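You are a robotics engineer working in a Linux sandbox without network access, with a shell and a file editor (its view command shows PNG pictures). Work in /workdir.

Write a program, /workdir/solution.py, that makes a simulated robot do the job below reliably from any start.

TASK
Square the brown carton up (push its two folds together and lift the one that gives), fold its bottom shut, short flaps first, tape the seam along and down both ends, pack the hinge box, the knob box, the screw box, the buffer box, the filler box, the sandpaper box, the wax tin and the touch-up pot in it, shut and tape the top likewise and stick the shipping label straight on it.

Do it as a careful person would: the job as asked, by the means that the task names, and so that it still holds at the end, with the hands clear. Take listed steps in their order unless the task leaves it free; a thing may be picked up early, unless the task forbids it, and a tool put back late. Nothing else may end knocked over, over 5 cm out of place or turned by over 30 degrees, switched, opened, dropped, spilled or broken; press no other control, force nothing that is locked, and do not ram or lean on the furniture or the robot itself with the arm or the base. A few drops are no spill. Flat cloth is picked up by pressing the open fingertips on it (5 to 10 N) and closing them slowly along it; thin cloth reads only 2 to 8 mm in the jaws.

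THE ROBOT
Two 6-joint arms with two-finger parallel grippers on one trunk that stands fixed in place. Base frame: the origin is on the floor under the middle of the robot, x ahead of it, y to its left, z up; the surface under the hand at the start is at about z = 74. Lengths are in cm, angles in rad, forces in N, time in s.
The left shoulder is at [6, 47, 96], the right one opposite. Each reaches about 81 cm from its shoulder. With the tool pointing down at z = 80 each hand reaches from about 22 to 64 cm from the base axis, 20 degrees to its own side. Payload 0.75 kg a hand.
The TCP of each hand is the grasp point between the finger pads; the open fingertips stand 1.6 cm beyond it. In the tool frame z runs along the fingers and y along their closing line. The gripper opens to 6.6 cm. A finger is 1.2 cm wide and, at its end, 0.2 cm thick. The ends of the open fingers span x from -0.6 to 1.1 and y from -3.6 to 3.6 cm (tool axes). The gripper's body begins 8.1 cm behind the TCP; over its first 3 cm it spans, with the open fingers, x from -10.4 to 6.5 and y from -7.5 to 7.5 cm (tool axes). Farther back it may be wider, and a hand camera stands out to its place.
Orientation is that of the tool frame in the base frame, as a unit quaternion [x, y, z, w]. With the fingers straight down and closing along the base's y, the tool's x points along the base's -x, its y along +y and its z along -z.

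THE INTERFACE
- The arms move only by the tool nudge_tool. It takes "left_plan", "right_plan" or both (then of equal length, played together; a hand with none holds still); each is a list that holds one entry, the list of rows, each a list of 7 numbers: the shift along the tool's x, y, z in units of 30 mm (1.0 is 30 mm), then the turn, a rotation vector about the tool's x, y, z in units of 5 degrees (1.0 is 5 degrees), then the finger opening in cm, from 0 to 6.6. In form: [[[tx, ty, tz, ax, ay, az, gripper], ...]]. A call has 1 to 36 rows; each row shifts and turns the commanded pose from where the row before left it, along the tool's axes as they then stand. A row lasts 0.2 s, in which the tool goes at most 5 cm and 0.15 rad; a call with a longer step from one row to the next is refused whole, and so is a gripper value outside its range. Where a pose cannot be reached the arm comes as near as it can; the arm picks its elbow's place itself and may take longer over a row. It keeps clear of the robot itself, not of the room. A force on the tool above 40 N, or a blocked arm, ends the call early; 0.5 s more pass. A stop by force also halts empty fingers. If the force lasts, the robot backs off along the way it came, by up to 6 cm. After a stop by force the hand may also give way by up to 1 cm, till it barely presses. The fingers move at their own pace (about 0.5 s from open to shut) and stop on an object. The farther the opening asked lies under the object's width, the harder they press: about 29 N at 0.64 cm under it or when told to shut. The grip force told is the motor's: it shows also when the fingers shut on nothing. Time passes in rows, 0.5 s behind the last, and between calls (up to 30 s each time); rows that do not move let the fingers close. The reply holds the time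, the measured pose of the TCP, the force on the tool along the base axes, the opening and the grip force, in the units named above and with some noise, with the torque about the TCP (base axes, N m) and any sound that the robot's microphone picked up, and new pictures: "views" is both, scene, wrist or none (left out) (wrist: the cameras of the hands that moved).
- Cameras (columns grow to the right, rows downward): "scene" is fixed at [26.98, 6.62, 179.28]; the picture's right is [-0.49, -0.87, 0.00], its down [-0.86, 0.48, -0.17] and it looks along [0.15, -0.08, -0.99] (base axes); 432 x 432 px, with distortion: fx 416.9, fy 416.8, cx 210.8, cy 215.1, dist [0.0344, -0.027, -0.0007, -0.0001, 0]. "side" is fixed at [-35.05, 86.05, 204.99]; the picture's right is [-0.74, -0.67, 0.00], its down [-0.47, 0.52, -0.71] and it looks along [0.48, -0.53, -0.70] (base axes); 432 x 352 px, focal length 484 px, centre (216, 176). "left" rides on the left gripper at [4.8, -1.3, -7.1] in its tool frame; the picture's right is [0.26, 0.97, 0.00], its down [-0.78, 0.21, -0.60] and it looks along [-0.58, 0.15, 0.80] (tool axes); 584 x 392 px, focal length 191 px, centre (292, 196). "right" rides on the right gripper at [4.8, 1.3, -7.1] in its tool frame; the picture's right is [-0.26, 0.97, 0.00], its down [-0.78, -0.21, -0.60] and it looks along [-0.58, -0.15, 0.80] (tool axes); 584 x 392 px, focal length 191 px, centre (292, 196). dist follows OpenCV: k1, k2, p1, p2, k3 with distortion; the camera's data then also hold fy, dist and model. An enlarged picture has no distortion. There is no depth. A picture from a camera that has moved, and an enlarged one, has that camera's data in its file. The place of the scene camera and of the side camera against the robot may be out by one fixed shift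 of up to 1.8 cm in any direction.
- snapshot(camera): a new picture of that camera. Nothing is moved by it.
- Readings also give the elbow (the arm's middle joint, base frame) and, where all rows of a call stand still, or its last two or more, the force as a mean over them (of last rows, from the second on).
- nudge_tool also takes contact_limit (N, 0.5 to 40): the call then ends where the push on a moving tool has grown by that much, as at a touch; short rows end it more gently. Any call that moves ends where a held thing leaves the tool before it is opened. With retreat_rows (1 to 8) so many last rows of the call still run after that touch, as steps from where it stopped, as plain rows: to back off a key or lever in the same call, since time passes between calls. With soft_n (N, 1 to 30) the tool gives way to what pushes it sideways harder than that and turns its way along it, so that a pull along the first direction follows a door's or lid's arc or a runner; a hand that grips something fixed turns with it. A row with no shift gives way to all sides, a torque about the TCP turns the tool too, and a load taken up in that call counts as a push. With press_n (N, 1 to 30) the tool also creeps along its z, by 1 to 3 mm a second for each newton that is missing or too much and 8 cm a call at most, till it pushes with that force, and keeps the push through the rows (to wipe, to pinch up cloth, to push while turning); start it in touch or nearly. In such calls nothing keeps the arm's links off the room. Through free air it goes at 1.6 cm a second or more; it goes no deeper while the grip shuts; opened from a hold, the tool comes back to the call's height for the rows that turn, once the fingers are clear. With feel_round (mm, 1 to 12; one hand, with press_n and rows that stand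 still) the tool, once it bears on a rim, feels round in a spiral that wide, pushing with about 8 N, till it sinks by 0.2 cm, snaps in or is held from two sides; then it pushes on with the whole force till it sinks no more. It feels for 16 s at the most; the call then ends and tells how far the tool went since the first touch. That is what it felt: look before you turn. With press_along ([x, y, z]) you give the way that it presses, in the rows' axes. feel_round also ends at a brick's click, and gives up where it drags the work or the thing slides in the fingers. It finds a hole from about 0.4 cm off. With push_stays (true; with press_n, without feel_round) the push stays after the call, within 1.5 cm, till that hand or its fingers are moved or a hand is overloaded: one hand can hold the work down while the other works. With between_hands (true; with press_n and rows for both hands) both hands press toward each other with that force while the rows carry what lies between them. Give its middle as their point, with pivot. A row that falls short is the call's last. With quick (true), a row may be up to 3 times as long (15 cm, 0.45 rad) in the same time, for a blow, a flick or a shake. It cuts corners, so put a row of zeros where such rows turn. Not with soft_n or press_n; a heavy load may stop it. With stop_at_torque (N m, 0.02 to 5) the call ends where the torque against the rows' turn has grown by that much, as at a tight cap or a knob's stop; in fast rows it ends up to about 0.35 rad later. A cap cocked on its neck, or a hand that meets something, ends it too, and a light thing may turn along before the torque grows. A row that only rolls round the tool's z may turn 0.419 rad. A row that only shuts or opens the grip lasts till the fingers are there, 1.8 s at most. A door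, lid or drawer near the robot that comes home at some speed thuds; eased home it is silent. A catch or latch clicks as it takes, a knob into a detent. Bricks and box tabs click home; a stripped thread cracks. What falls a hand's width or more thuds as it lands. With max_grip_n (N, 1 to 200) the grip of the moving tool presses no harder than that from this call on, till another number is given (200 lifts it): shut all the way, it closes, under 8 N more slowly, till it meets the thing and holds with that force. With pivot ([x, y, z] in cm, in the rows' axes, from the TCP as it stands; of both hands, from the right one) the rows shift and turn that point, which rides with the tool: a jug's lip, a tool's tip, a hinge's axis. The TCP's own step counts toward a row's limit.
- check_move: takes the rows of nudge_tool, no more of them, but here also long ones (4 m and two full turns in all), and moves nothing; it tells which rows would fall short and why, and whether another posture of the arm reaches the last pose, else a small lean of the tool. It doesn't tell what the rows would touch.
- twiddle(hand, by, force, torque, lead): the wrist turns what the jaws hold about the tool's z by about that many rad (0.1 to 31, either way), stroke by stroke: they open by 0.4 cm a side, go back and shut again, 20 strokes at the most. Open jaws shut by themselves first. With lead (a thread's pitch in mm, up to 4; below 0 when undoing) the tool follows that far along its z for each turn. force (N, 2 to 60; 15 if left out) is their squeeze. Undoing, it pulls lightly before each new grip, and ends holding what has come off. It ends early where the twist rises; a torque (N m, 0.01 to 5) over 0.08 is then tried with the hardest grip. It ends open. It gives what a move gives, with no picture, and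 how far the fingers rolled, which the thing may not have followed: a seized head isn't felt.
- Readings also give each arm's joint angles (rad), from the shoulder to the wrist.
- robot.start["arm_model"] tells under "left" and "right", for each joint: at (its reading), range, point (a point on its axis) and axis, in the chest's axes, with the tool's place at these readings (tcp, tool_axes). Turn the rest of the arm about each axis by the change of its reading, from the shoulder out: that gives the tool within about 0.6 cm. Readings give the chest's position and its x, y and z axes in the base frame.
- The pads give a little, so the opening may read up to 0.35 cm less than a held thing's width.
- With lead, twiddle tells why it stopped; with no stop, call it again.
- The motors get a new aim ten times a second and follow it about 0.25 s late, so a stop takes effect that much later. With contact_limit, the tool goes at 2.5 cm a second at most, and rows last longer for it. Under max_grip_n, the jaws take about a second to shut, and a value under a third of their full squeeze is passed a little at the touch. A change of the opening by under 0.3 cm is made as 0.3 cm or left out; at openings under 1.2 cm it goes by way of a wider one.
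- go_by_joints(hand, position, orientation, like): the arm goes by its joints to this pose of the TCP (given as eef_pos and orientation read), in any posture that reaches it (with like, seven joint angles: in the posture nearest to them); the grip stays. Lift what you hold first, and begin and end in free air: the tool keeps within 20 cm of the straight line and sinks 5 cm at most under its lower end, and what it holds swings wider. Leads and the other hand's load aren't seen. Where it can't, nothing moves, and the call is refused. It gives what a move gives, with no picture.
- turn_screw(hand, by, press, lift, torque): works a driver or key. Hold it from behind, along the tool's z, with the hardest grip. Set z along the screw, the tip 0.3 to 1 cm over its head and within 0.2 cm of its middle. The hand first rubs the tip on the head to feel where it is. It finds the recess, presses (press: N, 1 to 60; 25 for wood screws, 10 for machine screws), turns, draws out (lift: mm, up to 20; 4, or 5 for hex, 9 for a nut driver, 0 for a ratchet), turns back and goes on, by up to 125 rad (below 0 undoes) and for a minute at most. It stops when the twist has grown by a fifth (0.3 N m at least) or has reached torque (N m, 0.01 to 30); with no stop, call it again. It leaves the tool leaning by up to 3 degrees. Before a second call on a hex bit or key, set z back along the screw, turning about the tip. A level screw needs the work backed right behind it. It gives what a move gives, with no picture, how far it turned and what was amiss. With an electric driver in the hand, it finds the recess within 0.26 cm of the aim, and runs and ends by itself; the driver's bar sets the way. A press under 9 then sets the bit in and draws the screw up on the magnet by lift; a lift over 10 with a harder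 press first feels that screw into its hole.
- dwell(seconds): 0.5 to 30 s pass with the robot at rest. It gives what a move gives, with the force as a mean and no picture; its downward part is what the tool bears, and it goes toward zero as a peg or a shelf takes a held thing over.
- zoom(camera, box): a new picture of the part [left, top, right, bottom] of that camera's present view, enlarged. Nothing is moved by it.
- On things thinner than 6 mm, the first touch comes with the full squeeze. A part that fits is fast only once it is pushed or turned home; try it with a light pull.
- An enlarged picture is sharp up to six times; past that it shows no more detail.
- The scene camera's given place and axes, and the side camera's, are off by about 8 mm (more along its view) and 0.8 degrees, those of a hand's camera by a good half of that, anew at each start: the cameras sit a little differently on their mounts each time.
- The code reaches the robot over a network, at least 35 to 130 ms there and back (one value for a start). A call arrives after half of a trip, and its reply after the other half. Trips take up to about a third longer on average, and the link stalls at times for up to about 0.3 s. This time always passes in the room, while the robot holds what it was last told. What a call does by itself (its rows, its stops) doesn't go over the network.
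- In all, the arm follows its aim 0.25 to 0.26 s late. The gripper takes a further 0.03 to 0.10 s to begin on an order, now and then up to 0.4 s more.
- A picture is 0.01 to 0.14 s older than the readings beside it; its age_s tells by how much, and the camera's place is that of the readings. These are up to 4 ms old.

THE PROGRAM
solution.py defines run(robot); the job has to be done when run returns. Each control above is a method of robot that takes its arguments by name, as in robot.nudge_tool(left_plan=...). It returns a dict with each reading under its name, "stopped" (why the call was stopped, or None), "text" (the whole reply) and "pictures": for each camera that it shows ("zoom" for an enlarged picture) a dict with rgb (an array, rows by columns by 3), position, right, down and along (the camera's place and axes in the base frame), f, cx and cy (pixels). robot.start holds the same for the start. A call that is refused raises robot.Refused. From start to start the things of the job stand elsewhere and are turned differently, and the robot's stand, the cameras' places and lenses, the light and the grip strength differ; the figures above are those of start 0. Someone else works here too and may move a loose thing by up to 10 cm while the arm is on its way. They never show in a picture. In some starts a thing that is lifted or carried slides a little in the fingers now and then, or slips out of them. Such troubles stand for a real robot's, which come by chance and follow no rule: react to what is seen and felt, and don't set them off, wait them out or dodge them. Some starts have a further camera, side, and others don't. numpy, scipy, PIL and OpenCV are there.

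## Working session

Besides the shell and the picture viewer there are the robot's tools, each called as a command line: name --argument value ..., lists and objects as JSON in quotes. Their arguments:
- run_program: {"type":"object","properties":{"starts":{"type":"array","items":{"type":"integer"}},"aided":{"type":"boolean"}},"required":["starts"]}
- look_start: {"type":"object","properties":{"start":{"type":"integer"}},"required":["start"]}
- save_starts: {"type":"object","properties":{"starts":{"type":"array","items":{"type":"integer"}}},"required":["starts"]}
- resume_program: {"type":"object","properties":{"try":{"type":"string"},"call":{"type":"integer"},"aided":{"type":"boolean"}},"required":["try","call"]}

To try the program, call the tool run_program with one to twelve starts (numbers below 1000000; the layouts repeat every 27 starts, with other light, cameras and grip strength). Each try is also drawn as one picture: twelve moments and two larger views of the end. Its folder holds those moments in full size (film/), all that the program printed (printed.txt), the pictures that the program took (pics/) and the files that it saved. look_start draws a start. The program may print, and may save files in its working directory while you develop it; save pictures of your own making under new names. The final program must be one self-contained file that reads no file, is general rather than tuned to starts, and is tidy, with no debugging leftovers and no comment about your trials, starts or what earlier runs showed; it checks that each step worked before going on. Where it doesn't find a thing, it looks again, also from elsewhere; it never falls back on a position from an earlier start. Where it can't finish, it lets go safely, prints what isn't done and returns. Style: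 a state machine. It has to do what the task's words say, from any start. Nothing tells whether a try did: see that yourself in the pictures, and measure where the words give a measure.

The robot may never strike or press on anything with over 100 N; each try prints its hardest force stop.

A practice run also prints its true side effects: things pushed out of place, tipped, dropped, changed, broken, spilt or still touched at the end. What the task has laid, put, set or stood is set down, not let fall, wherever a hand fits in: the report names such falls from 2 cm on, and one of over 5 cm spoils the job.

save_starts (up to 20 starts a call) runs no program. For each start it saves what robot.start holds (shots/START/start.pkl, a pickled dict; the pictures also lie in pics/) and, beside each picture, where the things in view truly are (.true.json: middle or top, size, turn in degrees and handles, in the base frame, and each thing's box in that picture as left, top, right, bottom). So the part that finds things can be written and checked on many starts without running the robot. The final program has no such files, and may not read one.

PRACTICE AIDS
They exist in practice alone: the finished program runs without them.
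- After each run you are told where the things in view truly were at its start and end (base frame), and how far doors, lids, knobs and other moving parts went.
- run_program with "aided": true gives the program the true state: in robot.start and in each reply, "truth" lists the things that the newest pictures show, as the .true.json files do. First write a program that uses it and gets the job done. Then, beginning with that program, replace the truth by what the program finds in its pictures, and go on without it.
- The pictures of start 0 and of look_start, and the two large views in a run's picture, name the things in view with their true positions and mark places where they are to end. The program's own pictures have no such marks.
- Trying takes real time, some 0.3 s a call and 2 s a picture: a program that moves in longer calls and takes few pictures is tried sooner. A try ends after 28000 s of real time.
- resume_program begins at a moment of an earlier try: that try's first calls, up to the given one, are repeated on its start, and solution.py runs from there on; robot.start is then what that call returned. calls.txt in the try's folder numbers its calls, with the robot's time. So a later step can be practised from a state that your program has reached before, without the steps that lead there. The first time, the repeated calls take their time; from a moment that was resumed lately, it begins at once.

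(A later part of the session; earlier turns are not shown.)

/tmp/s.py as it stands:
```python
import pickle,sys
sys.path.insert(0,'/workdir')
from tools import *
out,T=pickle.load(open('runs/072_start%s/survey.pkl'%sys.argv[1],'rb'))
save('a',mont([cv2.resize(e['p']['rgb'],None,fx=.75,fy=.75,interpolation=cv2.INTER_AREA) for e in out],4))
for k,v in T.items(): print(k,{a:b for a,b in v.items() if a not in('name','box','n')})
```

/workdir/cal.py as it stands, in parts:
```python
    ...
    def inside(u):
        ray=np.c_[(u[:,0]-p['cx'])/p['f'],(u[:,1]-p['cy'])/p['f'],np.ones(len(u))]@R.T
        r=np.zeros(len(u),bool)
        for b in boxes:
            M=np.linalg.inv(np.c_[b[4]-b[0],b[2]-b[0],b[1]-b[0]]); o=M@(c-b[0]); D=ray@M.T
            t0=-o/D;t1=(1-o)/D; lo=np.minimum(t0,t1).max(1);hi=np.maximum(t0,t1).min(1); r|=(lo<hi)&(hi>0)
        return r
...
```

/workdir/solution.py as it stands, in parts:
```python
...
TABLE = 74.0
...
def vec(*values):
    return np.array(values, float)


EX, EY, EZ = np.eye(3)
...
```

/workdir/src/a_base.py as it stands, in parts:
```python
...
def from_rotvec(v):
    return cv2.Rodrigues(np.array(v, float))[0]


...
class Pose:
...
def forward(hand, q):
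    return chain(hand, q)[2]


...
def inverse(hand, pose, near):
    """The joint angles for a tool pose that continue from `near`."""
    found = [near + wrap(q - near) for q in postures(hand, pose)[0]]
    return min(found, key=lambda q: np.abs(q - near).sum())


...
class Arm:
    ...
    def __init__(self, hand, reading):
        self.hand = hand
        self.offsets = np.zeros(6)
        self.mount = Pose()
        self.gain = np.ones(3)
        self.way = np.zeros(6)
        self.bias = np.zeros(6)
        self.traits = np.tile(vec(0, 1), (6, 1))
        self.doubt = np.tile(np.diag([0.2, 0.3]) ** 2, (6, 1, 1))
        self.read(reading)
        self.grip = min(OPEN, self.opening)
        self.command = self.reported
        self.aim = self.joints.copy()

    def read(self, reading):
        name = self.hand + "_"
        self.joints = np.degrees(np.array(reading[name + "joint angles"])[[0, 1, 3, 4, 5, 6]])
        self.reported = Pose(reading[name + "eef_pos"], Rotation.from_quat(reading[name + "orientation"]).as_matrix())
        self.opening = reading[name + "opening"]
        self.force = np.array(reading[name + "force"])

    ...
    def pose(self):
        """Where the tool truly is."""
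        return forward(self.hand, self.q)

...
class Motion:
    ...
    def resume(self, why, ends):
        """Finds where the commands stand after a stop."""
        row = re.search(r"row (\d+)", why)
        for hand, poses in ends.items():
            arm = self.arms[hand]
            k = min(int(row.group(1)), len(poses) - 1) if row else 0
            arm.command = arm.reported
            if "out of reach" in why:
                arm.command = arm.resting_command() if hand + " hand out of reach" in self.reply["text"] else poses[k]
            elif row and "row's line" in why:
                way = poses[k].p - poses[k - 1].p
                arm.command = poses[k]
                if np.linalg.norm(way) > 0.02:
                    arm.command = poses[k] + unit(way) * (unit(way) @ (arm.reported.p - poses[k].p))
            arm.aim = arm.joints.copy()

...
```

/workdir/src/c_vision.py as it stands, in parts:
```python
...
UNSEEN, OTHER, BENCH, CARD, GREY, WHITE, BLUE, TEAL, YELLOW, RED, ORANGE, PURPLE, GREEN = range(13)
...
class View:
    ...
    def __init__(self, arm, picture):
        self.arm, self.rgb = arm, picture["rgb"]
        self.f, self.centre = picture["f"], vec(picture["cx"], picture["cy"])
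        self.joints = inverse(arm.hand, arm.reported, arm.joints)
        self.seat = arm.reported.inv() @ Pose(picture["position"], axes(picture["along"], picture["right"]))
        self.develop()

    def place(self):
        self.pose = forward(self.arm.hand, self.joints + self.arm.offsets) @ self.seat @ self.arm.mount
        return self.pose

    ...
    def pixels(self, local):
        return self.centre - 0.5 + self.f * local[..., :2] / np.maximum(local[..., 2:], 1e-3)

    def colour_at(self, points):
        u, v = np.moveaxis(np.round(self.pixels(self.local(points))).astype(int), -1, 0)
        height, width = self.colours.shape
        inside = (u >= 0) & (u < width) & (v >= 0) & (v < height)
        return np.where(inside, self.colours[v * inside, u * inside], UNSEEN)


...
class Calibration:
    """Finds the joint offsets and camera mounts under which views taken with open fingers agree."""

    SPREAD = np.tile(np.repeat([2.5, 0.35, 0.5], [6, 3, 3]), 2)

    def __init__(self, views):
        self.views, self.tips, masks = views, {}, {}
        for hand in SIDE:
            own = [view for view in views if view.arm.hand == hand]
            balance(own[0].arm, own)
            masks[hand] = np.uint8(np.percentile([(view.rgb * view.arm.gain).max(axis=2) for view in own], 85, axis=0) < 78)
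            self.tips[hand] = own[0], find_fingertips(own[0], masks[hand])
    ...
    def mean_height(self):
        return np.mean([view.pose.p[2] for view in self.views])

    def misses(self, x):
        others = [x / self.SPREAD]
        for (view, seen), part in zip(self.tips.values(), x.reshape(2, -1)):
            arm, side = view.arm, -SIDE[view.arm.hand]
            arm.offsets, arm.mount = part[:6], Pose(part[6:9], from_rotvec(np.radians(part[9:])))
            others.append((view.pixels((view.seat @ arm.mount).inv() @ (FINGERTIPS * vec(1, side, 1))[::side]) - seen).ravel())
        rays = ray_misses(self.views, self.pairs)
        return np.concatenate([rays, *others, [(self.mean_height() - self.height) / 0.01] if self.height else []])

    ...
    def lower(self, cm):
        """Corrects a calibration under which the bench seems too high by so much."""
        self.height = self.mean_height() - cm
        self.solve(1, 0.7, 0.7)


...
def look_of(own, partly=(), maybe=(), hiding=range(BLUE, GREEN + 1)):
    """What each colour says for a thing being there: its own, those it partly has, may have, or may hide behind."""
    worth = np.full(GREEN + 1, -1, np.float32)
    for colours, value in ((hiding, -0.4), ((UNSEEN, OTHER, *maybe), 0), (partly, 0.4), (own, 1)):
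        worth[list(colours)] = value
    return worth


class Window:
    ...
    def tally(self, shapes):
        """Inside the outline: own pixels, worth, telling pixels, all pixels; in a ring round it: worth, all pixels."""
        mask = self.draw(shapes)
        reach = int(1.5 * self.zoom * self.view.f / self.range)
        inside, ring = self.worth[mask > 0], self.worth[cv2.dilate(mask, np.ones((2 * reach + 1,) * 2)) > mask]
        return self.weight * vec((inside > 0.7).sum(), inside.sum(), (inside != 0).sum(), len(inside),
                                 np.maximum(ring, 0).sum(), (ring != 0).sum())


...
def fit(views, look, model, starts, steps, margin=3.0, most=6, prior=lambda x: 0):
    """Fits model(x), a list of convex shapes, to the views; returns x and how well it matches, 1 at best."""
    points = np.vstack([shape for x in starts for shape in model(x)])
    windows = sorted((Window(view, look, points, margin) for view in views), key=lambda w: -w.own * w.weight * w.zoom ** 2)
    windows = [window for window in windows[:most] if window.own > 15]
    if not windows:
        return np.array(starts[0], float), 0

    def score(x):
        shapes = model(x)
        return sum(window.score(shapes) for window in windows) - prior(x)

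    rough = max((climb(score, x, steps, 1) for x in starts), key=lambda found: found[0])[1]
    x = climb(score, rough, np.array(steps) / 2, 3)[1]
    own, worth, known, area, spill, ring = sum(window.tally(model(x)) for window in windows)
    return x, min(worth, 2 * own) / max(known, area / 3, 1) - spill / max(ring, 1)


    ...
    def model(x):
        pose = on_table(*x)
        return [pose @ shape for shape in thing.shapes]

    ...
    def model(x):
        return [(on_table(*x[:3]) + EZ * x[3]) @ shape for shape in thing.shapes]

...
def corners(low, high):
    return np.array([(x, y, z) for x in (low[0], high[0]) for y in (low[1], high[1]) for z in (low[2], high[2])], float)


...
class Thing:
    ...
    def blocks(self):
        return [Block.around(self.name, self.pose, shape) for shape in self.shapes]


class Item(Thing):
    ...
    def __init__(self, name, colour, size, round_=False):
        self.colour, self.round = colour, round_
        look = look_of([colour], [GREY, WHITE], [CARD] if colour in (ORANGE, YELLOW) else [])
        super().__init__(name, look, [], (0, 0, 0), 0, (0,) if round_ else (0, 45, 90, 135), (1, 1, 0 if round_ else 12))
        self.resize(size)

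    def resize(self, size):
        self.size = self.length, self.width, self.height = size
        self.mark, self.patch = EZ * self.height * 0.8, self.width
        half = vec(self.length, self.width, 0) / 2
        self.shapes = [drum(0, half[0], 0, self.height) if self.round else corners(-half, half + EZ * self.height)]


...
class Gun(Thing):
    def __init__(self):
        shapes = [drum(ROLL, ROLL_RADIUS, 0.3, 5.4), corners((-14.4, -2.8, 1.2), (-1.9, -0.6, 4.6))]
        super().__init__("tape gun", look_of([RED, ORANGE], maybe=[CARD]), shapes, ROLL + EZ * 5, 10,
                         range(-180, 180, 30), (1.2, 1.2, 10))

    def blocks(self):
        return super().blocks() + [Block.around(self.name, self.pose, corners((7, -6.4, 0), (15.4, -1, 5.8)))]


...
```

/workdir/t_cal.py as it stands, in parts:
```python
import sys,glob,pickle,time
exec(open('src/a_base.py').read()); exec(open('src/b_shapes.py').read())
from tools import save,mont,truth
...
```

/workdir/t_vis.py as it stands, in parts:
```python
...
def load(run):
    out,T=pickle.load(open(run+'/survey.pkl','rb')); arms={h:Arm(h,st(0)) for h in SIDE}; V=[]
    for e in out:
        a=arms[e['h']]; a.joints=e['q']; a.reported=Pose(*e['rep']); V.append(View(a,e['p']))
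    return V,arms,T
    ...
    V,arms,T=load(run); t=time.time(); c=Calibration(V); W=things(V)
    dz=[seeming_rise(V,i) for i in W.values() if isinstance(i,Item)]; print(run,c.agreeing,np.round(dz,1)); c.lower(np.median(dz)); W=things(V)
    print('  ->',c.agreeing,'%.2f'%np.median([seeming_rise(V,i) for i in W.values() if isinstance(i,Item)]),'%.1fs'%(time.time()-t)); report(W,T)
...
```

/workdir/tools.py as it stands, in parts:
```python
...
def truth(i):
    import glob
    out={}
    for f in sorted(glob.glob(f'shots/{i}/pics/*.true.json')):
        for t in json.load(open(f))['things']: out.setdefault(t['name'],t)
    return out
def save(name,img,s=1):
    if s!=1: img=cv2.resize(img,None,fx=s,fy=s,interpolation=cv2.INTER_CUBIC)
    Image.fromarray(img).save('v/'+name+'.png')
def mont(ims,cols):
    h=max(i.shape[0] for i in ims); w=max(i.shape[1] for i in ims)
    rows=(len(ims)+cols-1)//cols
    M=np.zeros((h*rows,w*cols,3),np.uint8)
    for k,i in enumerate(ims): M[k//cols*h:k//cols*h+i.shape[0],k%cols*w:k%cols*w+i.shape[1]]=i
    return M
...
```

```bash
cd /workdir && python3 - <<'E'
s=open('src/c_vision.py').read()
s=s.replace("        self.joints = inverse(arm.hand, arm.reported, arm.joints)\n","        self.joints, self.way = inverse(arm.hand, arm.reported, arm.joints), arm.way.copy()\n")
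s=s.replace("""        self.pose = forward(self.arm.hand, self.joints + self.arm.offsets) @ self.seat @ self.arm.mount
""","""        arm = self.arm
        self.pose = forward(arm.hand, self.joints + arm.offsets + arm.play * self.way) @ self.seat @ arm.mount
""")
s=s.replace("np.tile(np.repeat([2.5, 0.35, 0.5], [6, 3, 3]), 2)","np.tile(np.repeat([1, 2.5, 0.12, 0.35, 0.5], [3, 3, 6, 3, 3]), 2)")
s=s.replace("            arm.offsets, arm.mount = part[:6], Pose(part[6:9], from_rotvec(np.radians(part[9:])))\n","            arm.offsets, arm.play = part[:6], part[6:12]\n            arm.mount = Pose(part[12:15], from_rotvec(np.radians(part[15:])))\n")
s=s.replace("joint offsets and camera mounts","joint offsets, gear play and camera mounts")
s=s.replace("self.height = self.mean_height() - cm","self.height = self.mean_height() - 0.65 * cm")
s=s.replace("(partly, 0.4)","(partly, 0.05)")
s=s.replace("look = look_of([colour], [GREY, WHITE], [CARD] if colour in (ORANGE, YELLOW) else [])","look = look_of([GREY, WHITE]) if colour == WHITE else \\\n            look_of([colour], [GREY, WHITE], [CARD] if colour in (ORANGE, YELLOW) else [])")
s=s.replace("""    own, worth, known, area, spill, ring = sum(window.tally(model(x)) for window in windows)
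    return x, min(worth, 2 * own) / max(known, area / 3, 1) - spill / max(ring, 1)""","""    own, alien, known, area, spill, ring = sum(window.tally(model(x)) for window in windows)
    known = max(known, area / 3, 1)
    return x, min(1, 2.5 * own / known) - 2 * alien / known - 1.5 * spill / max(ring, 1)""")
s=s.replace('''        """Inside the outline: own pixels, worth, telling pixels, all pixels; in a ring round it: worth, all pixels."""''','''        """Inside the outline: own, alien, telling and all pixels; in a ring round it: own and telling pixels."""''')
s=s.replace('''(inside > 0.7).sum(), inside.sum(), (inside != 0).sum(), len(inside),
                                 np.maximum(ring, 0).sum(), (ring != 0).sum())''','''(inside > 0.5).sum(), (inside < -0.3).sum(), (inside != 0).sum(), len(inside),
                                 (ring > 0.5).sum(), (ring != 0).sum())''')
s=s.replace("corners((-14.4, -2.8, 1.2), (-1.9, -0.6, 4.6))","corners((-15, -3, 1.2), (-1.9, -0.5, 4.6))")
open('src/c_vision.py','w').write(s)
s=open('src/a_base.py').read()
s=s.replace("        self.offsets = np.zeros(6)\n","        self.offsets = np.zeros(6)\n        self.play = np.zeros(6)\n")
open('src/a_base.py','w').write(s)
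s=open('t_vis.py').read()
s=s.replace("a.joints=e['q'];","a.joints=e['q']; a.way=e['way'];").replace("print(run,c.agreeing,np.round(dz,1))","print(run,c.agreeing,np.round(dz,1),*c.x.reshape(2,-1)[:,6:12])")
open('t_vis.py','w').write(s)
E
python3 t_vis.py | sed 's/  */ /g; s/\[ /[/g'
```

```text
runs/072_start12 1137 [0.1 0. 0.2 0.1 0.2 0.2 -0.2 0.2] [-0.01 0.01 0.03 -0. -0. -0.01] [-0.03 -0.03 -0.04 0.02 -0.03 -0.01]
 -> 1139 0.00 6.1s
 flat [0.6 0.1] -0 m0.82 tape [0.2 0.4] 1 m0.91 ship [0.6 0.4] -0 m0.93 hing [0.3 0.2] 1 m0.98 knob [0.2 0.1] 1 m0.88 scre [0.4 0.2] 0 m0.98 buff [0.3 0.3] 0 m0.94 fill [0.3 0.2] 1 m1.00 sand [0.3 0.3] -0 m1.00 wax [0.5 0.3] 0 m0.58 touc [0.5 0.3] 0 m0.82
runs/072_start17 3085 [0. -0.1 0. -0.1 -0.2 0. -0.1 -0.1] [-0.05 0.03 0.03 0.03 -0.02 -0.02] [-0.05 0.07 -0.01 0. -0.04 -0.04]
 -> 3084 0.00 6.2s
 flat [0.7 -0.4] 0 m0.84 tape [0.4 -0.1] 0 m0.96 ship [0.5 -0.2] 1 m0.89 hing [0.7 0.1] 0 m0.98 knob [0.6 0.1] 1 m0.89 scre [0.9 0.1] 1 m0.97 buff [0.8 -0.2] 1 m0.90 fill [0.6 -0.2] 0 m1.00 sand [0.8 0.2] -0 m0.96 wax [0.6 0.2] -0 m0.64 touc [0.6 -0. ] -0 m0.88
runs/072_start2 1296 [-0.1 0. 0. -0. -0. 0. -0.4 -0.1] [-0.09 -0.07 -0.11 -0.16 -0.09 -0.01] [-0.11 0.03 0.03 -0.05 -0.11 0.02]
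 -> 1294 0.00 5.8s
 flat [0.1 -0.3] -0 m0.86 tape [-0.3 -0.2] 0 m0.95 ship [0.1 -0.4] 0 m0.83 hing [0.1 -0.2] -0 m0.97 knob [0.1 -0.1] 2 m0.87 scre [0.5 -0.3] 0 m0.96 buff [0. 0.] 2 m0.96 fill [0.3 -0.2] -1 m1.00 sand [0.3 -0.1] 1 m0.99 wax [0.3 -0.4] 0 m0.66 touc [0.1 0. ] 0 m0.84
runs/072_start20 1875 [0.3 0.2 0.4 0.2 0.3 0.5 0.2 0.6] [-0.04 0.05 0.01 -0.03 0. 0. ] [-0.03 -0.03 0.03 0.04 -0. 0.02]
 -> 1870 0.03 6.6s
 flat [-0.1 0.2] 0 m0.81 tape [0.3 0.3] 1 m0.87 ship [0.3 0.3] 0 m0.89 hing [-0.1 0.3] 1 m0.97 knob [-0.2 0.4] 0 m0.90 scre [0. 0.4] 0 m0.97 buff [0.1 0.2] -2 m0.95 fill [0.1 0.4] 1 m1.00 sand [0. 0.5] 1 m0.85 wax [0.2 0.5] 0 m0.51 touc [0.2 0.4] -0 m0.85
runs/072_start25 1640 [0. 0. 0.1 0. -0.1 -0. 0. 0.3] [-0.08 0.1 0.02 -0.08 -0.05 0.02] [-0.07 -0.03 0.05 -0.04 -0.03 0.01]
 -> 1641 0.00 5.6s
 flat [0.6 0.3] 1 m0.92 tape [0. 0.2] 1 m0.88 ship [0.5 0.2] 0 m0.89 hing [0. 0.5] 0 m0.98 knob [-0. 0.6] 2 m0.61 scre [0.1 0.6] 1 m0.97 buff [0. 0.7] 0 m0.88 fill [0.4 0.3] 2 m0.99 sand [0. 0.6] 2 m0.90 wax [0. 0.6] 0 m0.56 touc [0.3 0.6] -0 m0.72
runs/072_start8 1352 [0.6 0.6 0.7 0.8 0.9 0.3 0.5 0.8] [-0.1 0.16 -0.01 -0.23 -0.06 -0.04] [-0.18 -0.05 -0.07 -0.11 -0.05 -0.03]
 -> 1331 0.12 6.3s
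 flat [0.2 -0.6] -1 m0.82 tape [-0.5 -0.4] 0 m0.88 ship [-0.2 -0.7] -0 m0.83 hing [0.4 -0.2] -1 m0.96 knob [0.5 -0.4] -2 m0.89 scre [0.6 -0.6] -2 m0.97 buff [0.6 -0.4] 0 m0.91 fill [1. -0.9] -1 m0.98 sand [0.5 -1.1] 0 m0.89 wax [0.8 -0.8] -0 m0.49 touc [0.8 -0.6] 0 m0.76
```

```bash
cd /workdir && cat >> src/c_vision.py <<'E'


class Clutter:
    """The rest of what stands on the bench: all room through which no view has shown the bare bench."""

    LOW, CELLS = vec(10, -75, TABLE + 0.5), (80, 140, 32)
    name = "clutter"

    def __init__(self, views, things):
        cells = np.moveaxis(np.indices(self.CELLS), 0, -1) + self.LOW
        bare = np.zeros(self.CELLS, int)
        for view in views:
            bare += view.colour_at(cells) == BENCH
        bench = np.zeros(self.CELLS[:2], np.uint8)
        seen = cv2.morphologyEx(np.uint8(bare[:, :, 0] > 1), cv2.MORPH_OPEN, np.ones((3, 3)))
        cv2.fillConvexPoly(bench, cv2.convexHull(cv2.findNonZero(seen)), 1)
        self.inland = ndimage.distance_transform_edt(bench)
        taken = (bare[:, :, 0] == 0) & (self.inland > 2)
        for block in (block for thing in things for block in thing.blocks()):
            taken &= block.distance(cells[:, :, 0] * vec(1, 1, 0) + EZ * block.pose.p[2]) > 1.6
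        taken = ndimage.binary_opening(taken, np.ones((2, 2)))
        self.solid = np.logical_and.accumulate((bare == 0) & taken[..., None], axis=2)
        self.field = np.float32(ndimage.distance_transform_edt(~self.solid) - ndimage.distance_transform_edt(self.solid)) - 0.5

    def distance(self, points):
        cells = points - self.LOW
        beyond = np.linalg.norm(cells - np.clip(cells, 0, np.array(self.CELLS) - 1), axis=-1)
        return ndimage.map_coordinates(self.field, np.moveaxis(cells, -1, 0), order=1, mode="nearest") + beyond

    def margin(self, points):
        """How far inside the bench's edge the points lie."""
        return ndimage.map_coordinates(self.inland, (points - self.LOW)[:, :2].T, order=1, mode="nearest")
E
cat > /tmp/e.py <<'E'
__name__='x'; exec(open('t_vis.py').read())
ims=[]
for run in sorted(glob.glob('runs/072*')):
    V,arms,T=load(run); c=Calibration(V); W=things(V); t=time.time(); K=Clutter(V,W.values()); print(time.time()-t)
    h=K.solid.sum(2); im=cv2.applyColorMap(np.uint8(h*8),cv2.COLORMAP_JET)[...,::-1].copy(); im[h==0]=(40,70,40); im[K.inland==0]=0
    im=cv2.resize(im,None,fx=4,fy=4,interpolation=cv2.INTER_NEAREST)
    for t in W.values():
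        for sh in t.shapes: cv2.polylines(im,[cv2.convexHull(np.int32(((t.pose@sh)-K.LOW+.5)[:,1::-1]*4))],True,(255,255,255))
    ims.append(im[::-1,::-1])
save('a',mont(ims,3))
E
python3 /tmp/e.py
```

```text
0.21991682052612305
0.26624441146850586
0.20877695083618164
0.28197813034057617
0.2561957836151123
0.2715189456939697
```

View /workdir/v/a.png

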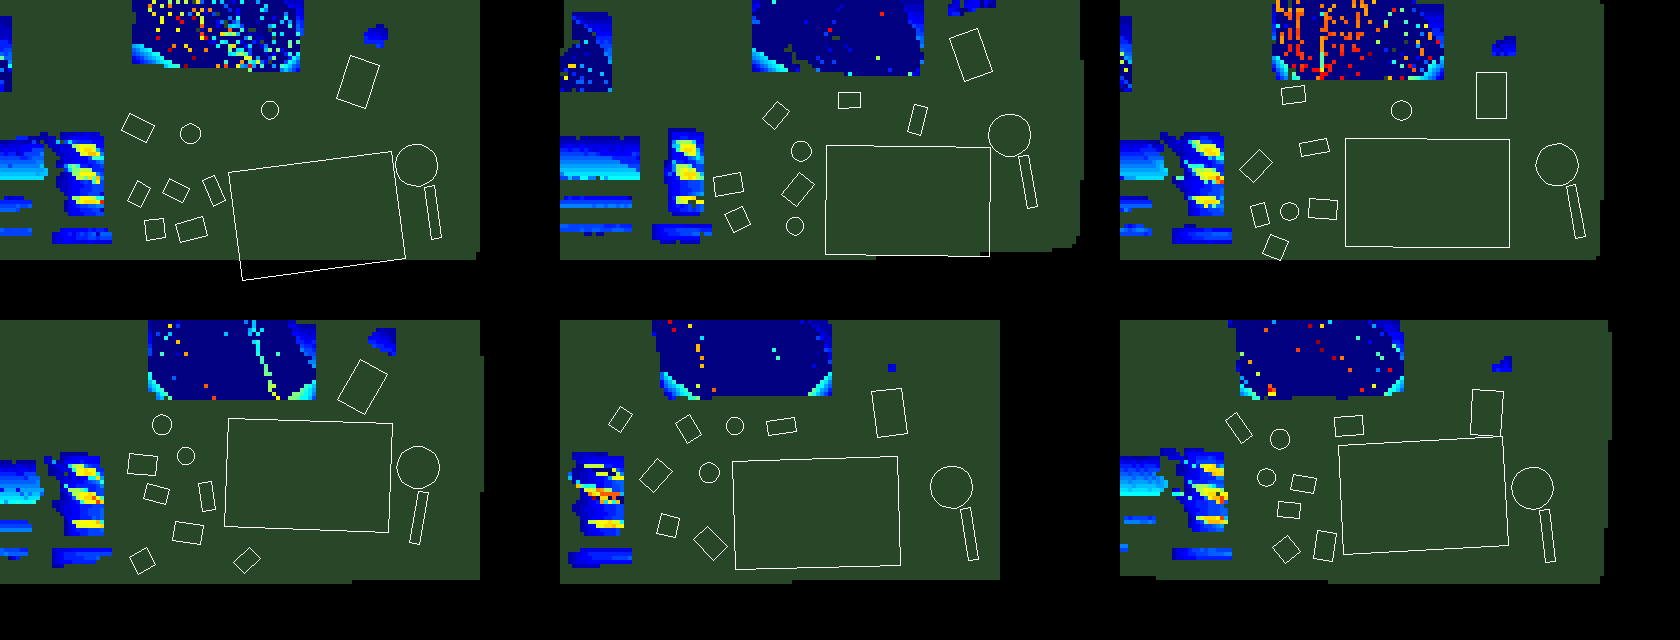

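```bash
cd /workdir && cat lay.py && python3 lay.py && python3 - <<'E'
from tools import *
for i in range(27):
    T=truth(i); c=T['brown carton']; l=T.get('shipping label')
    print(i,'K',c['centre'][:2],round((c['yaw']+180)%180-90),'label',l and (l['centre'][:2],l['yaw']+90),'rail',T.get('middle rail',{}).get('centre'),'gun' ,T.get('red tape gun',{}).get('centre'))
E
```

```text
from tools import *
ims=[];S=3.2
col={'hinge':(40,90,255),'knob':(0,200,200),'screw':(255,230,0),'buffer':(255,40,40),'filler':(255,140,0),'sandpaper':(180,60,220),'wax':(0,200,0),'touch':(255,255,255),'red tape':(255,100,150),'shipping':(200,200,200),'end rail':(150,120,60)}
def px(p): return (int((55-p[1])*S*.62),int((80-p[0])*S*.62))
for i in range(27):
    im=np.full((int(64*S*.62),int(122*S*.62),3),40,np.uint8); T=truth(i)
    def rect(c,yaw,x0,x1,y0,y1,k,t=-1):
        a=np.radians(yaw);R=np.array([[np.cos(a),-np.sin(a)],[np.sin(a),np.cos(a)]])
        P=np.array([px(np.array(c[:2])+R@np.array(q)) for q in((x0,y0),(x1,y0),(x1,y1),(x0,y1))])
        cv2.fillPoly(im,[P],k) if t<0 else cv2.polylines(im,[P],True,k)
    t=T['brown carton']; rect(t['centre'],t['yaw']+90,-13.55,13.55,-29,12,(130,90,50))
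    for n,t in T.items():
        for k,c in col.items():
            if n.startswith(k): s=t['size']; rect(t['centre'],t['yaw'],-s[0]/2,s[0]/2,-s[1]/2,s[1]/2,c)
    cv2.circle(im,px((37,-8)),int(15*S*.62),(0,255,0),1); cv2.line(im,px((22,55)),px((22,-67)),(99,99,99))
    cv2.putText(im,str(i),(2,12),0,.45,(255,255,255)); im[0]=0; im[:,0]=0; ims.append(im)
save('a',mont(ims,5))
0 K [41.0, -13.5] 0 label ([65.5, -38.0], 0.0) rail [45.5, 32.5, 84.3] gun None
1 K [41.0, -3.5] 0 label ([65.5, -28.0], 0.0) rail [45.5, 42.5, 84.3] gun None
2 K [41.0, -3.5] 0 label ([65.5, -28.0], 0.0) rail None gun None
3 K [36.4, -2.0] 3 label ([68.3, -30.4], -12.0) rail None gun None
4 K [35.8, -15.6] 0 label ([70.9, -40.3], -9.0) rail [45.5, 32.5, 84.3] gun None
5 K [38.2, -15.1] 9 label ([68.1, -35.9], -12.0) rail [45.5, 32.5, 84.3] gun None
6 K [46.0, 1.5] 0 label ([70.5, -23.0], 0.0) rail [50.5, 47.5, 84.3] gun None
7 K [42.2, 0.3] 16 label ([72.3, -22.3], 15.0) rail None gun None
8 K [44.8, -2.0] 5 label ([66.2, -26.3], -4.0) rail None gun None
9 K [41.1, -4.1] 5 label ([70.3, -30.8], -1.0) rail None gun None
10 K [41.0, -8.5] 0 label ([65.5, -33.0], 0.0) rail None gun None
11 K [42.6, 4.7] 2 label ([63.1, -15.3], -26.0) rail None gun None
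12 K [33.9, -6.2] 8 label ([68.3, -25.3], -19.0) rail None gun None
13 K [41.0, -13.5] 0 label ([65.5, -38.0], 0.0) rail [45.5, 32.5, 84.3] gun None
14 K [41.0, -13.5] 0 label ([65.5, -38.0], 0.0) rail None gun None
15 K [46.0, 1.5] 0 label ([70.5, -23.0], 0.0) rail [50.5, 47.5, 84.3] gun None
16 K [41.0, 6.5] 0 label ([65.5, -18.0], 0.0) rail [45.5, 52.5, 84.3] gun None
17 K [38.6, -13.6] -1 label ([75.3, -38.0], 20.0) rail [45.5, 32.5, 84.3] gun None
18 K [42.7, -16.7] 9 label ([62.7, -37.4], 11.0) rail [45.5, 32.5, 84.3] gun None
19 K [35.4, -6.0] 4 label ([72.4, -24.8], -13.0) rail None gun None
20 K [50.9, -4.2] -2 label ([72.2, -26.4], -30.0) rail None gun None
21 K [41.0, -8.5] 0 label ([65.5, -33.0], 0.0) rail [45.5, 37.5, 84.3] gun None
22 K [39.1, -2.8] -6 label ([61.6, -26.7], 1.0) rail None gun None
23 K [41.3, -1.5] 10 label ([66.2, -25.7], -2.0) rail [45.5, 47.5, 84.3] gun None
24 K [36.1, -1.8] 2 label ([63.0, -21.1], -18.0) rail [45.5, 47.5, 84.3] gun None
25 K [40.4, 8.6] 1 label ([65.8, -18.0], 6.0) rail [45.5, 52.5, 84.3] gun None
26 K [41.0, 6.5] 0 label ([65.5, -18.0], 0.0) rail None gun None
```

View /workdir/v/a.png

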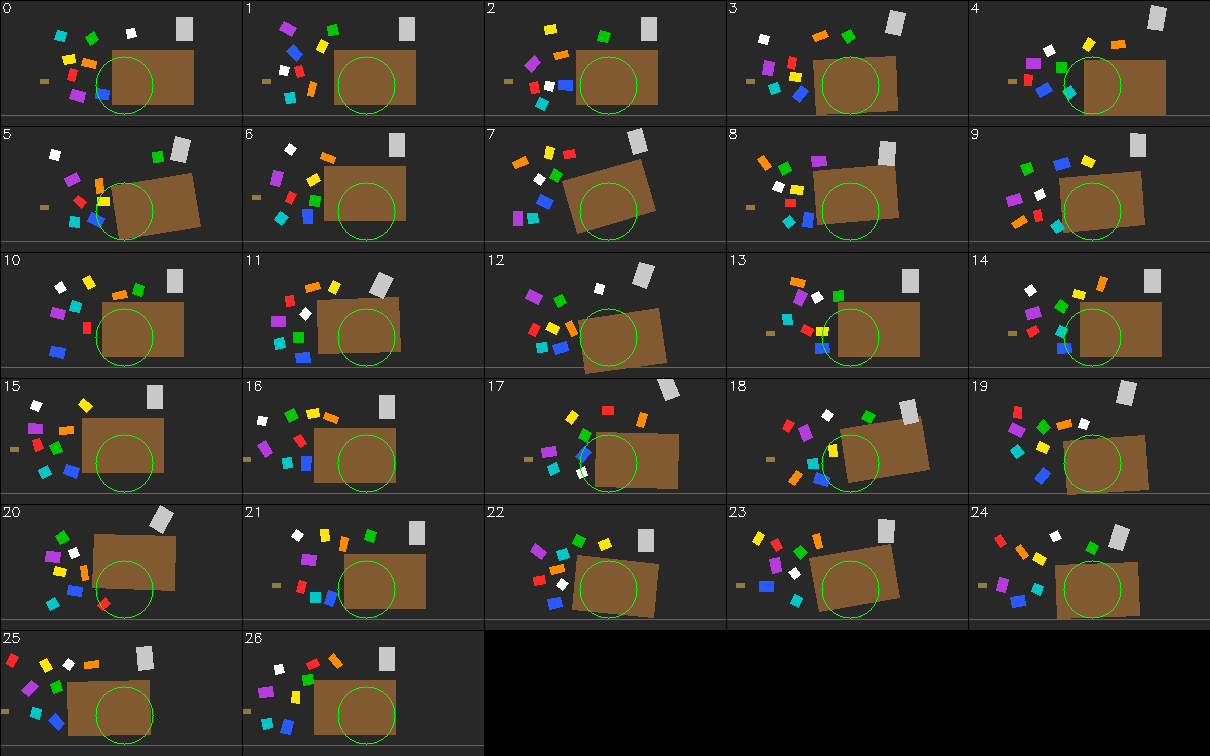

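```bash
cd /workdir && cat runs/068_start2/log.txt | cut -c1-230 | tail -62; grep -h "left the tool" runs/*/log.txt | cut -c1-400 | head -3; grep -h "carton \[" runs/05[0-9]*/log.txt | head -3;  tail -22 runs/066_start2/log.txt | cut -c1-250
```

```text
342 722.9  l tip [29.6 -3.3 95. ] err [0.1 -0. -0.2] F [3 -9 0] g 6.37 r tip [38.3 -47.5 90.5] err [-0.1 0. -0.3] F [1 2 3] g 5.02
343 724.3  l tip [29.5 -3.2 92. ] err [-0.1 0. -0.2] F [0 -1 3] g 6.37 r tip [38.5 -47.4 79.8] err [0.1 0.1 0. ] F [1 0 2] g 5.02
344 727.0  l tip [29.7 -3.9 84.6] err [0.1 -0.6 2.1] F [-6 5 21] g 6.53 r tip [38.2 -47.2 74.6] err [-0.1 0.3 -0.1] F [0 -1 3] g 5.02
345 729.0  r tip [38.2 -47.2 74.6] err [-0.2 0.3 -0.2] F [-3 0 3] g 2.21 left_mean force: [-5.25, 5.81, 22.22] right_mean force: [-2.4, 0.03, 2.47]
346 732.9  r tip [34. -48.5 92.1] err [-0.3 -0.1 -0.7] F [0 1 -9] g 2.20
347 738.9  r tip [58.7 -23.6 97.6] err [-0.2 -0.3 -1. ] F [-11 -1 -5] g 2.20
348 740.0  r tip [59. -23.4 98.2] err [0.1 -0.1 -0.3] F [1 0 -8] g 2.20
349 741.0  r tip [59.1 -23.3 98.5] err [0.2 -0. -0. ] F [13 1 -4] g 2.20
    back bottom flap 90 | back top flap 90 | back wall 91 | front top flap 90 | left bottom flap 90 | left top flap 90 | left wall 89 brown carton [40.4, -0.7, 79.2] yaw -37.0 tilt 90 red tape gun [57.3, -24.0, 95.0] yaw 145.0 til
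   carton [35.22 -7.57 84.2 ] 53.0
351 742.7  r tip [59.6 -24.1 91.7] err [-0.3 0.2 -0.3] F [-13 -1 -5] g 2.20
    back bottom flap 90 | back top flap 90 | back wall 91 | front top flap 90 | left bottom flap 90 | left top flap 90 | left wall 89 brown carton [40.4, -0.7, 79.2] yaw -37.0 tilt 90 red tape gun [57.0, -24.2, 88.5] yaw 145.0 til
    roller [ -0.44 -14.38  -3.17]
353 744.3  r tip [58.2 -23.5 91.9] err [0.4 -0.7 -0.2] F [14 -2 -4] g 2.21 heard: rip
354 746.1  r tip [58.6 -23.7 94.7] err [-0.2 -0.1 -0.6] F [0 0 -7] g 2.21
355 747.2  r tip [58.2 -23.5 95.1] err [0.4 -0.7 -0.2] F [15 -2 -4] g 2.21
356 748.0  r tip [58. -23.3 95. ] err [0.5 -0.7 -0.3] F [16 -2 -3] g 2.25 heard: rip
    back bottom flap 90 | back top flap 90 | back wall 91 | front top flap 90 | left bottom flap 90 | left top flap 90 | left wall 89 brown carton [40.4, -0.7, 79.2] yaw -37.0 tilt 90 red tape gun [55.6, -23.6, 91.6] yaw 145.0 til
    roller [ -0.7  -13.55  -1.11]
358 751.4  r tip [51.6 -18.2 103.5] err [0.2 -0.2 -0.7] F [10 3 -2] g 2.21
359 752.9  r tip [51.4 -17.9 101.4] err [-0. 0.2 0.2] F [2 1 4] g 2.20 heard: rip
360 754.3  r tip [49.3 -16.6 101.5] err [0.1 -0.2 0.3] F [10 3 1] g 2.20 heard: rip
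361 755.8  r tip [46.9 -14.6 101.7] err [0.2 -0.2 0.3] F [7 4 2] g 2.20 heard: rip
362 757.6  r tip [44.2 -12.6 102.1] err [0.2 -0.2 0.4] F [8 4 2] g 2.20 heard: rip
363 759.3  r tip [41.2 -10.3 102.6] err [0.1 -0.1 0.6] F [6 3 2] g 2.20 heard: rip
    back bottom flap 90 | back top flap 90 | back wall 91 | front top flap 90 | left bottom flap 90 | left top flap 90 | left wall 89 brown carton [40.4, -0.7, 79.2] yaw -37.0 tilt 90 red tape gun [40.2, -12.2, 98.8] yaw 147.0 til
    roller [-0.83  0.68  1.56]
365 765.4  l tip [38.6 -3.1 87.8] err [0. -0. -0.2] F [-8 9 0] g 6.61
366 767.3  l tip [38.8 -3.8 84.5] err [0.2 -0.7 2.3] F [-3 3 16] g 6.59
367 769.1  r tip [38. -8. 103.2] err [0.1 -0.1 0.7] F [7 6 1] g 2.20 heard: rip
368 771.0  r tip [34.5 -5.6 103.5] err [-0.1 -0.3 0.7] F [-2 -5 -3] g 2.20 heard: rip
369 772.8  r tip [31.1 -2.6 103.7] err [0.2 -0.1 0.8] F [-1 -6 1] g 2.20 heard: rip
370 774.9  r tip [27.3 0.3 103.5] err [0.3 -0.1 0.6] F [-1 -6 1] g 2.18 heard: rip
    back top flap 90 | front bottom flap 90 | front top flap 90 | left top flap 90 | right bottom flap 90 | right top flap 90 | right wall 89 brown carton [40.4, -0.7, 79.2] yaw -37.0 tilt 90 red tape gun [28.0, -2.9, 100.6] yaw -
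    roller [-0.79  9.84  1.44]
372 779.1  r tip [14.4 9.9 95.7] err [-0. 0.1 -0.7] F [3 -12 -5] g 2.18
373 780.3  r tip [15.7 8.8 96.1] err [-0.7 0.3 -0.3] F [-5 14 -6] g 2.29
374 781.2  r tip [15.8 8.6 96.1] err [-0.8 0.4 -0.3] F [-6 15 -5] g 2.30
375 782.0  r tip [15.8 8.4 96.1] err [-1.2 0.5 -0.3] F [-6 14 -6] g 2.30 heard: rip
    back top flap 90 | front bottom flap 90 | front top flap 90 | left top flap 90 | right bottom flap 90 | right top flap 90 | right wall 89 brown carton [40.4, -0.7, 79.2] yaw -37.0 tilt 90 red tape gun [18.0, 4.4, 95.4] yaw -37
    roller [-0.6  13.5  -1.82]
377 784.2  r tip [15. 9.5 93.1] err [-0.2 0.2 -0.4] F [0 1 -2] g 2.30
378 785.5  r tip [15.9 8.4 93.4] err [-1.1 0.4 -0.1] F [-8 14 -6] g 2.30 heard: rip
    back top flap 90 | front bottom flap 90 | front top flap 90 | left top flap 90 | right bottom flap 90 | right top flap 90 | right wall 89 brown carton [40.4, -0.7, 79.2] yaw -37.0 tilt 90 red tape gun [18.0, 4.4, 92.7] yaw -37
    roller [-0.57 13.5  -4.52]
380 787.4  r tip [18.5 6.5 95.6] err [-1. 0.5 -0.3] F [-5 14 -5] g 2.32 heard: snap
    back top flap 90 | front bottom flap 90 | front top flap 90 | left top flap 90 | right bottom flap 90 | right top flap 90 | right wall 89 brown carton [40.4, -0.7, 79.2] yaw -37.0 tilt 90 red tape gun [20.3, 2.7, 93.9] yaw -37
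    roller [-0.78 13.72 -4.66]
382 790.8  r tip [21.3 4.6 105.9] err [-0.3 0.2 -0.6] F [0 6 -4] g 2.30
79 172.2  l tip [28.4 -2.3 93.8] err [0. 0. 0.] F [-1 6 -1] g 0.00 r tip [39.1 -13.4 94.7] err [0. 0. 0.] F [3 3 1] g 0.00 stopped in row 14 (right hand): the held thing left the tool; the commanded pose is now the measured one
    left bottom flap 132 | left top flap 1 | left wall 87 | right bottom flap 172 | right wall 87 brown carton [27.3, -15.3, 87.6] yaw -40.0 tilt 90
    left bottom flap 172 | left top flap 1 | left wall 87 | right bottom flap 172 | right wall 87 brown carton [27.3, -15.6, 87.6] yaw -39.0 tilt 90
    left bottom flap 172 | left top flap 1 | left wall 88 | right bottom flap 172 | right wall 88 brown carton [29.9, -15.0, 87.9] yaw -36.0 tilt 90
309 640.1  l tip [35.4 -2. 80. ] err [0.1 -0. -0.1] F [0 -3 2] g 5.18 left_mean force: [0.42, -1.76, 2.38] right_mean force: [0.34, 0.11, 0.03]
310 642.5  l tip [33. -1.4 95.8] err [0.1 0.1 0.2] F [0 0 -3] g 5.18
   U [32.51 -0.9  74.  ] 2.0
   placed screw box [2.9 0.2 5.5] -1.0 3
312 646.0  l tip [29.8 36. 106.4] err [-0.2 -0. 0. ] F [6 -2 3] g 5.18
    left top flap 2 | right top flap 0 brown carton [41.1, -0.6, 79.2] yaw -88.0 tilt 90
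314 652.3  l tip [29.5 17.3 99.2] err [0.1 -0.1 0. ] F [-4 6 -2] g 6.39 r tip [35.7 -19.2 99.3] err [0.1 -0.1 0.1] F [-4 -5 -2] g 6.23
315 653.9  l tip [29.5 16.7 90.3] err [0.1 -0.1 0.1] F [1 -1 4] g 6.39 r tip [35.9 -18.5 90.7] err [0.2 0.2 0.5] F [1 1 3] g 6.23
316 657.6  l tip [29.8 9.4 87.7] err [0.1 0.1 0.4] F [-4 9 4] g 6.34 r tip [35.5 -11.4 87.4] err [0.2 -0.3 0.1] F [-5 -10 3] g 6.35
    back top flap 0 | front top flap 1 | left top flap 52 | left wall 88 | right top flap 56 | right wall 88 brown carton [41.1, -0.6, 79.2] yaw -87.0 tilt 90
318 660.6  l tip [29.5 10.3 80.7] err [-0.1 -0.5 0.5] F [1 -6 5] g 6.44 r tip [35.7 -11.7 80.9] err [0.2 0.8 0.6] F [1 4 5] g 6.53
    left bottom flap 90 | left top flap 131 | left wall 88 | right bottom flap 90 | right top flap 120 | right wall 88 brown carton [41.1, -0.6, 79.2] yaw -87.0 tilt 90
320 662.0  l tip [29.5 10.3 80.5] err [-0.1 -0.5 0.6] F [-1 -2 10] g 4.63 r tip [35.7 -11.9 80.5] err [0.2 0.7 0.6] F [0 4 4] g 4.59
321 663.9  l tip [29.5 10.1 80.5] err [-0.1 -0.7 0.6] F [2 -7 11] g 2.95 r tip [35.6 -11.8 80.4] err [0.2 0.8 0.5] F [-1 5 10] g 2.54 left_mean force: [1.88, -6.78, 10.47] right_mean force: [-1.26, 4.84, 8.21]
    left bottom flap 90 | left top flap 139 | left wall 88 | right bottom flap 90 | right top flap 144 | right wall 88 brown carton [40.9, -0.2, 79.2] yaw -89.0 tilt 90
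    left bottom flap 90 | left top flap 139 | left wall 88 | right bottom flap 90 | right top flap 144 | right wall 88 brown carton [40.9, -0.2, 79.2] yaw -89.0 tilt 90
324 669.0  l tip [25.3 -3.2 80.5] err [1. 0. 0.6] F [-2 13 10] g 2.93 r tip [46. -12.3 80.3] err [-0.4 0.4 0.4] F [-9 -5 6] g 2.54
    left bottom flap 90 | left top flap 139 | left wall 88 | right top flap 144 | right wall 88 brown carton [40.2, -0.4, 79.2] yaw -37.0 tilt 90
327 687.1  l tip [24.9 -3.4 80. ] err [0.7 -0.1 0.1] F [0 4 3] g 5.06 r tip [46.2 -12.2 80.4] err [-0.2 0.5 0.5] F [-2 0 2] g 5.06 left_mean force: [-0.34, 5.0, 5.14] right_mean force: [-0.89, -0.27, 1.83]
328 689.3  l tip [21.9 -1.4 94.7] err [0.1 0.2 -0.2] F [1 1 -4] g 5.02 r tip [48.9 -14.5 95. ] err [0. -0. 0.1] F [1 0 -3] g 5.02
    back top flap 0 | front top flap 1 | left top flap 85 | left wall 88 | right top flap 88 brown carton [40.2, -0.5, 79.2] yaw -37.0 tilt 90
series ['left top flap', 'right top flap'] 692.2:85/88 698.0:85/88
```

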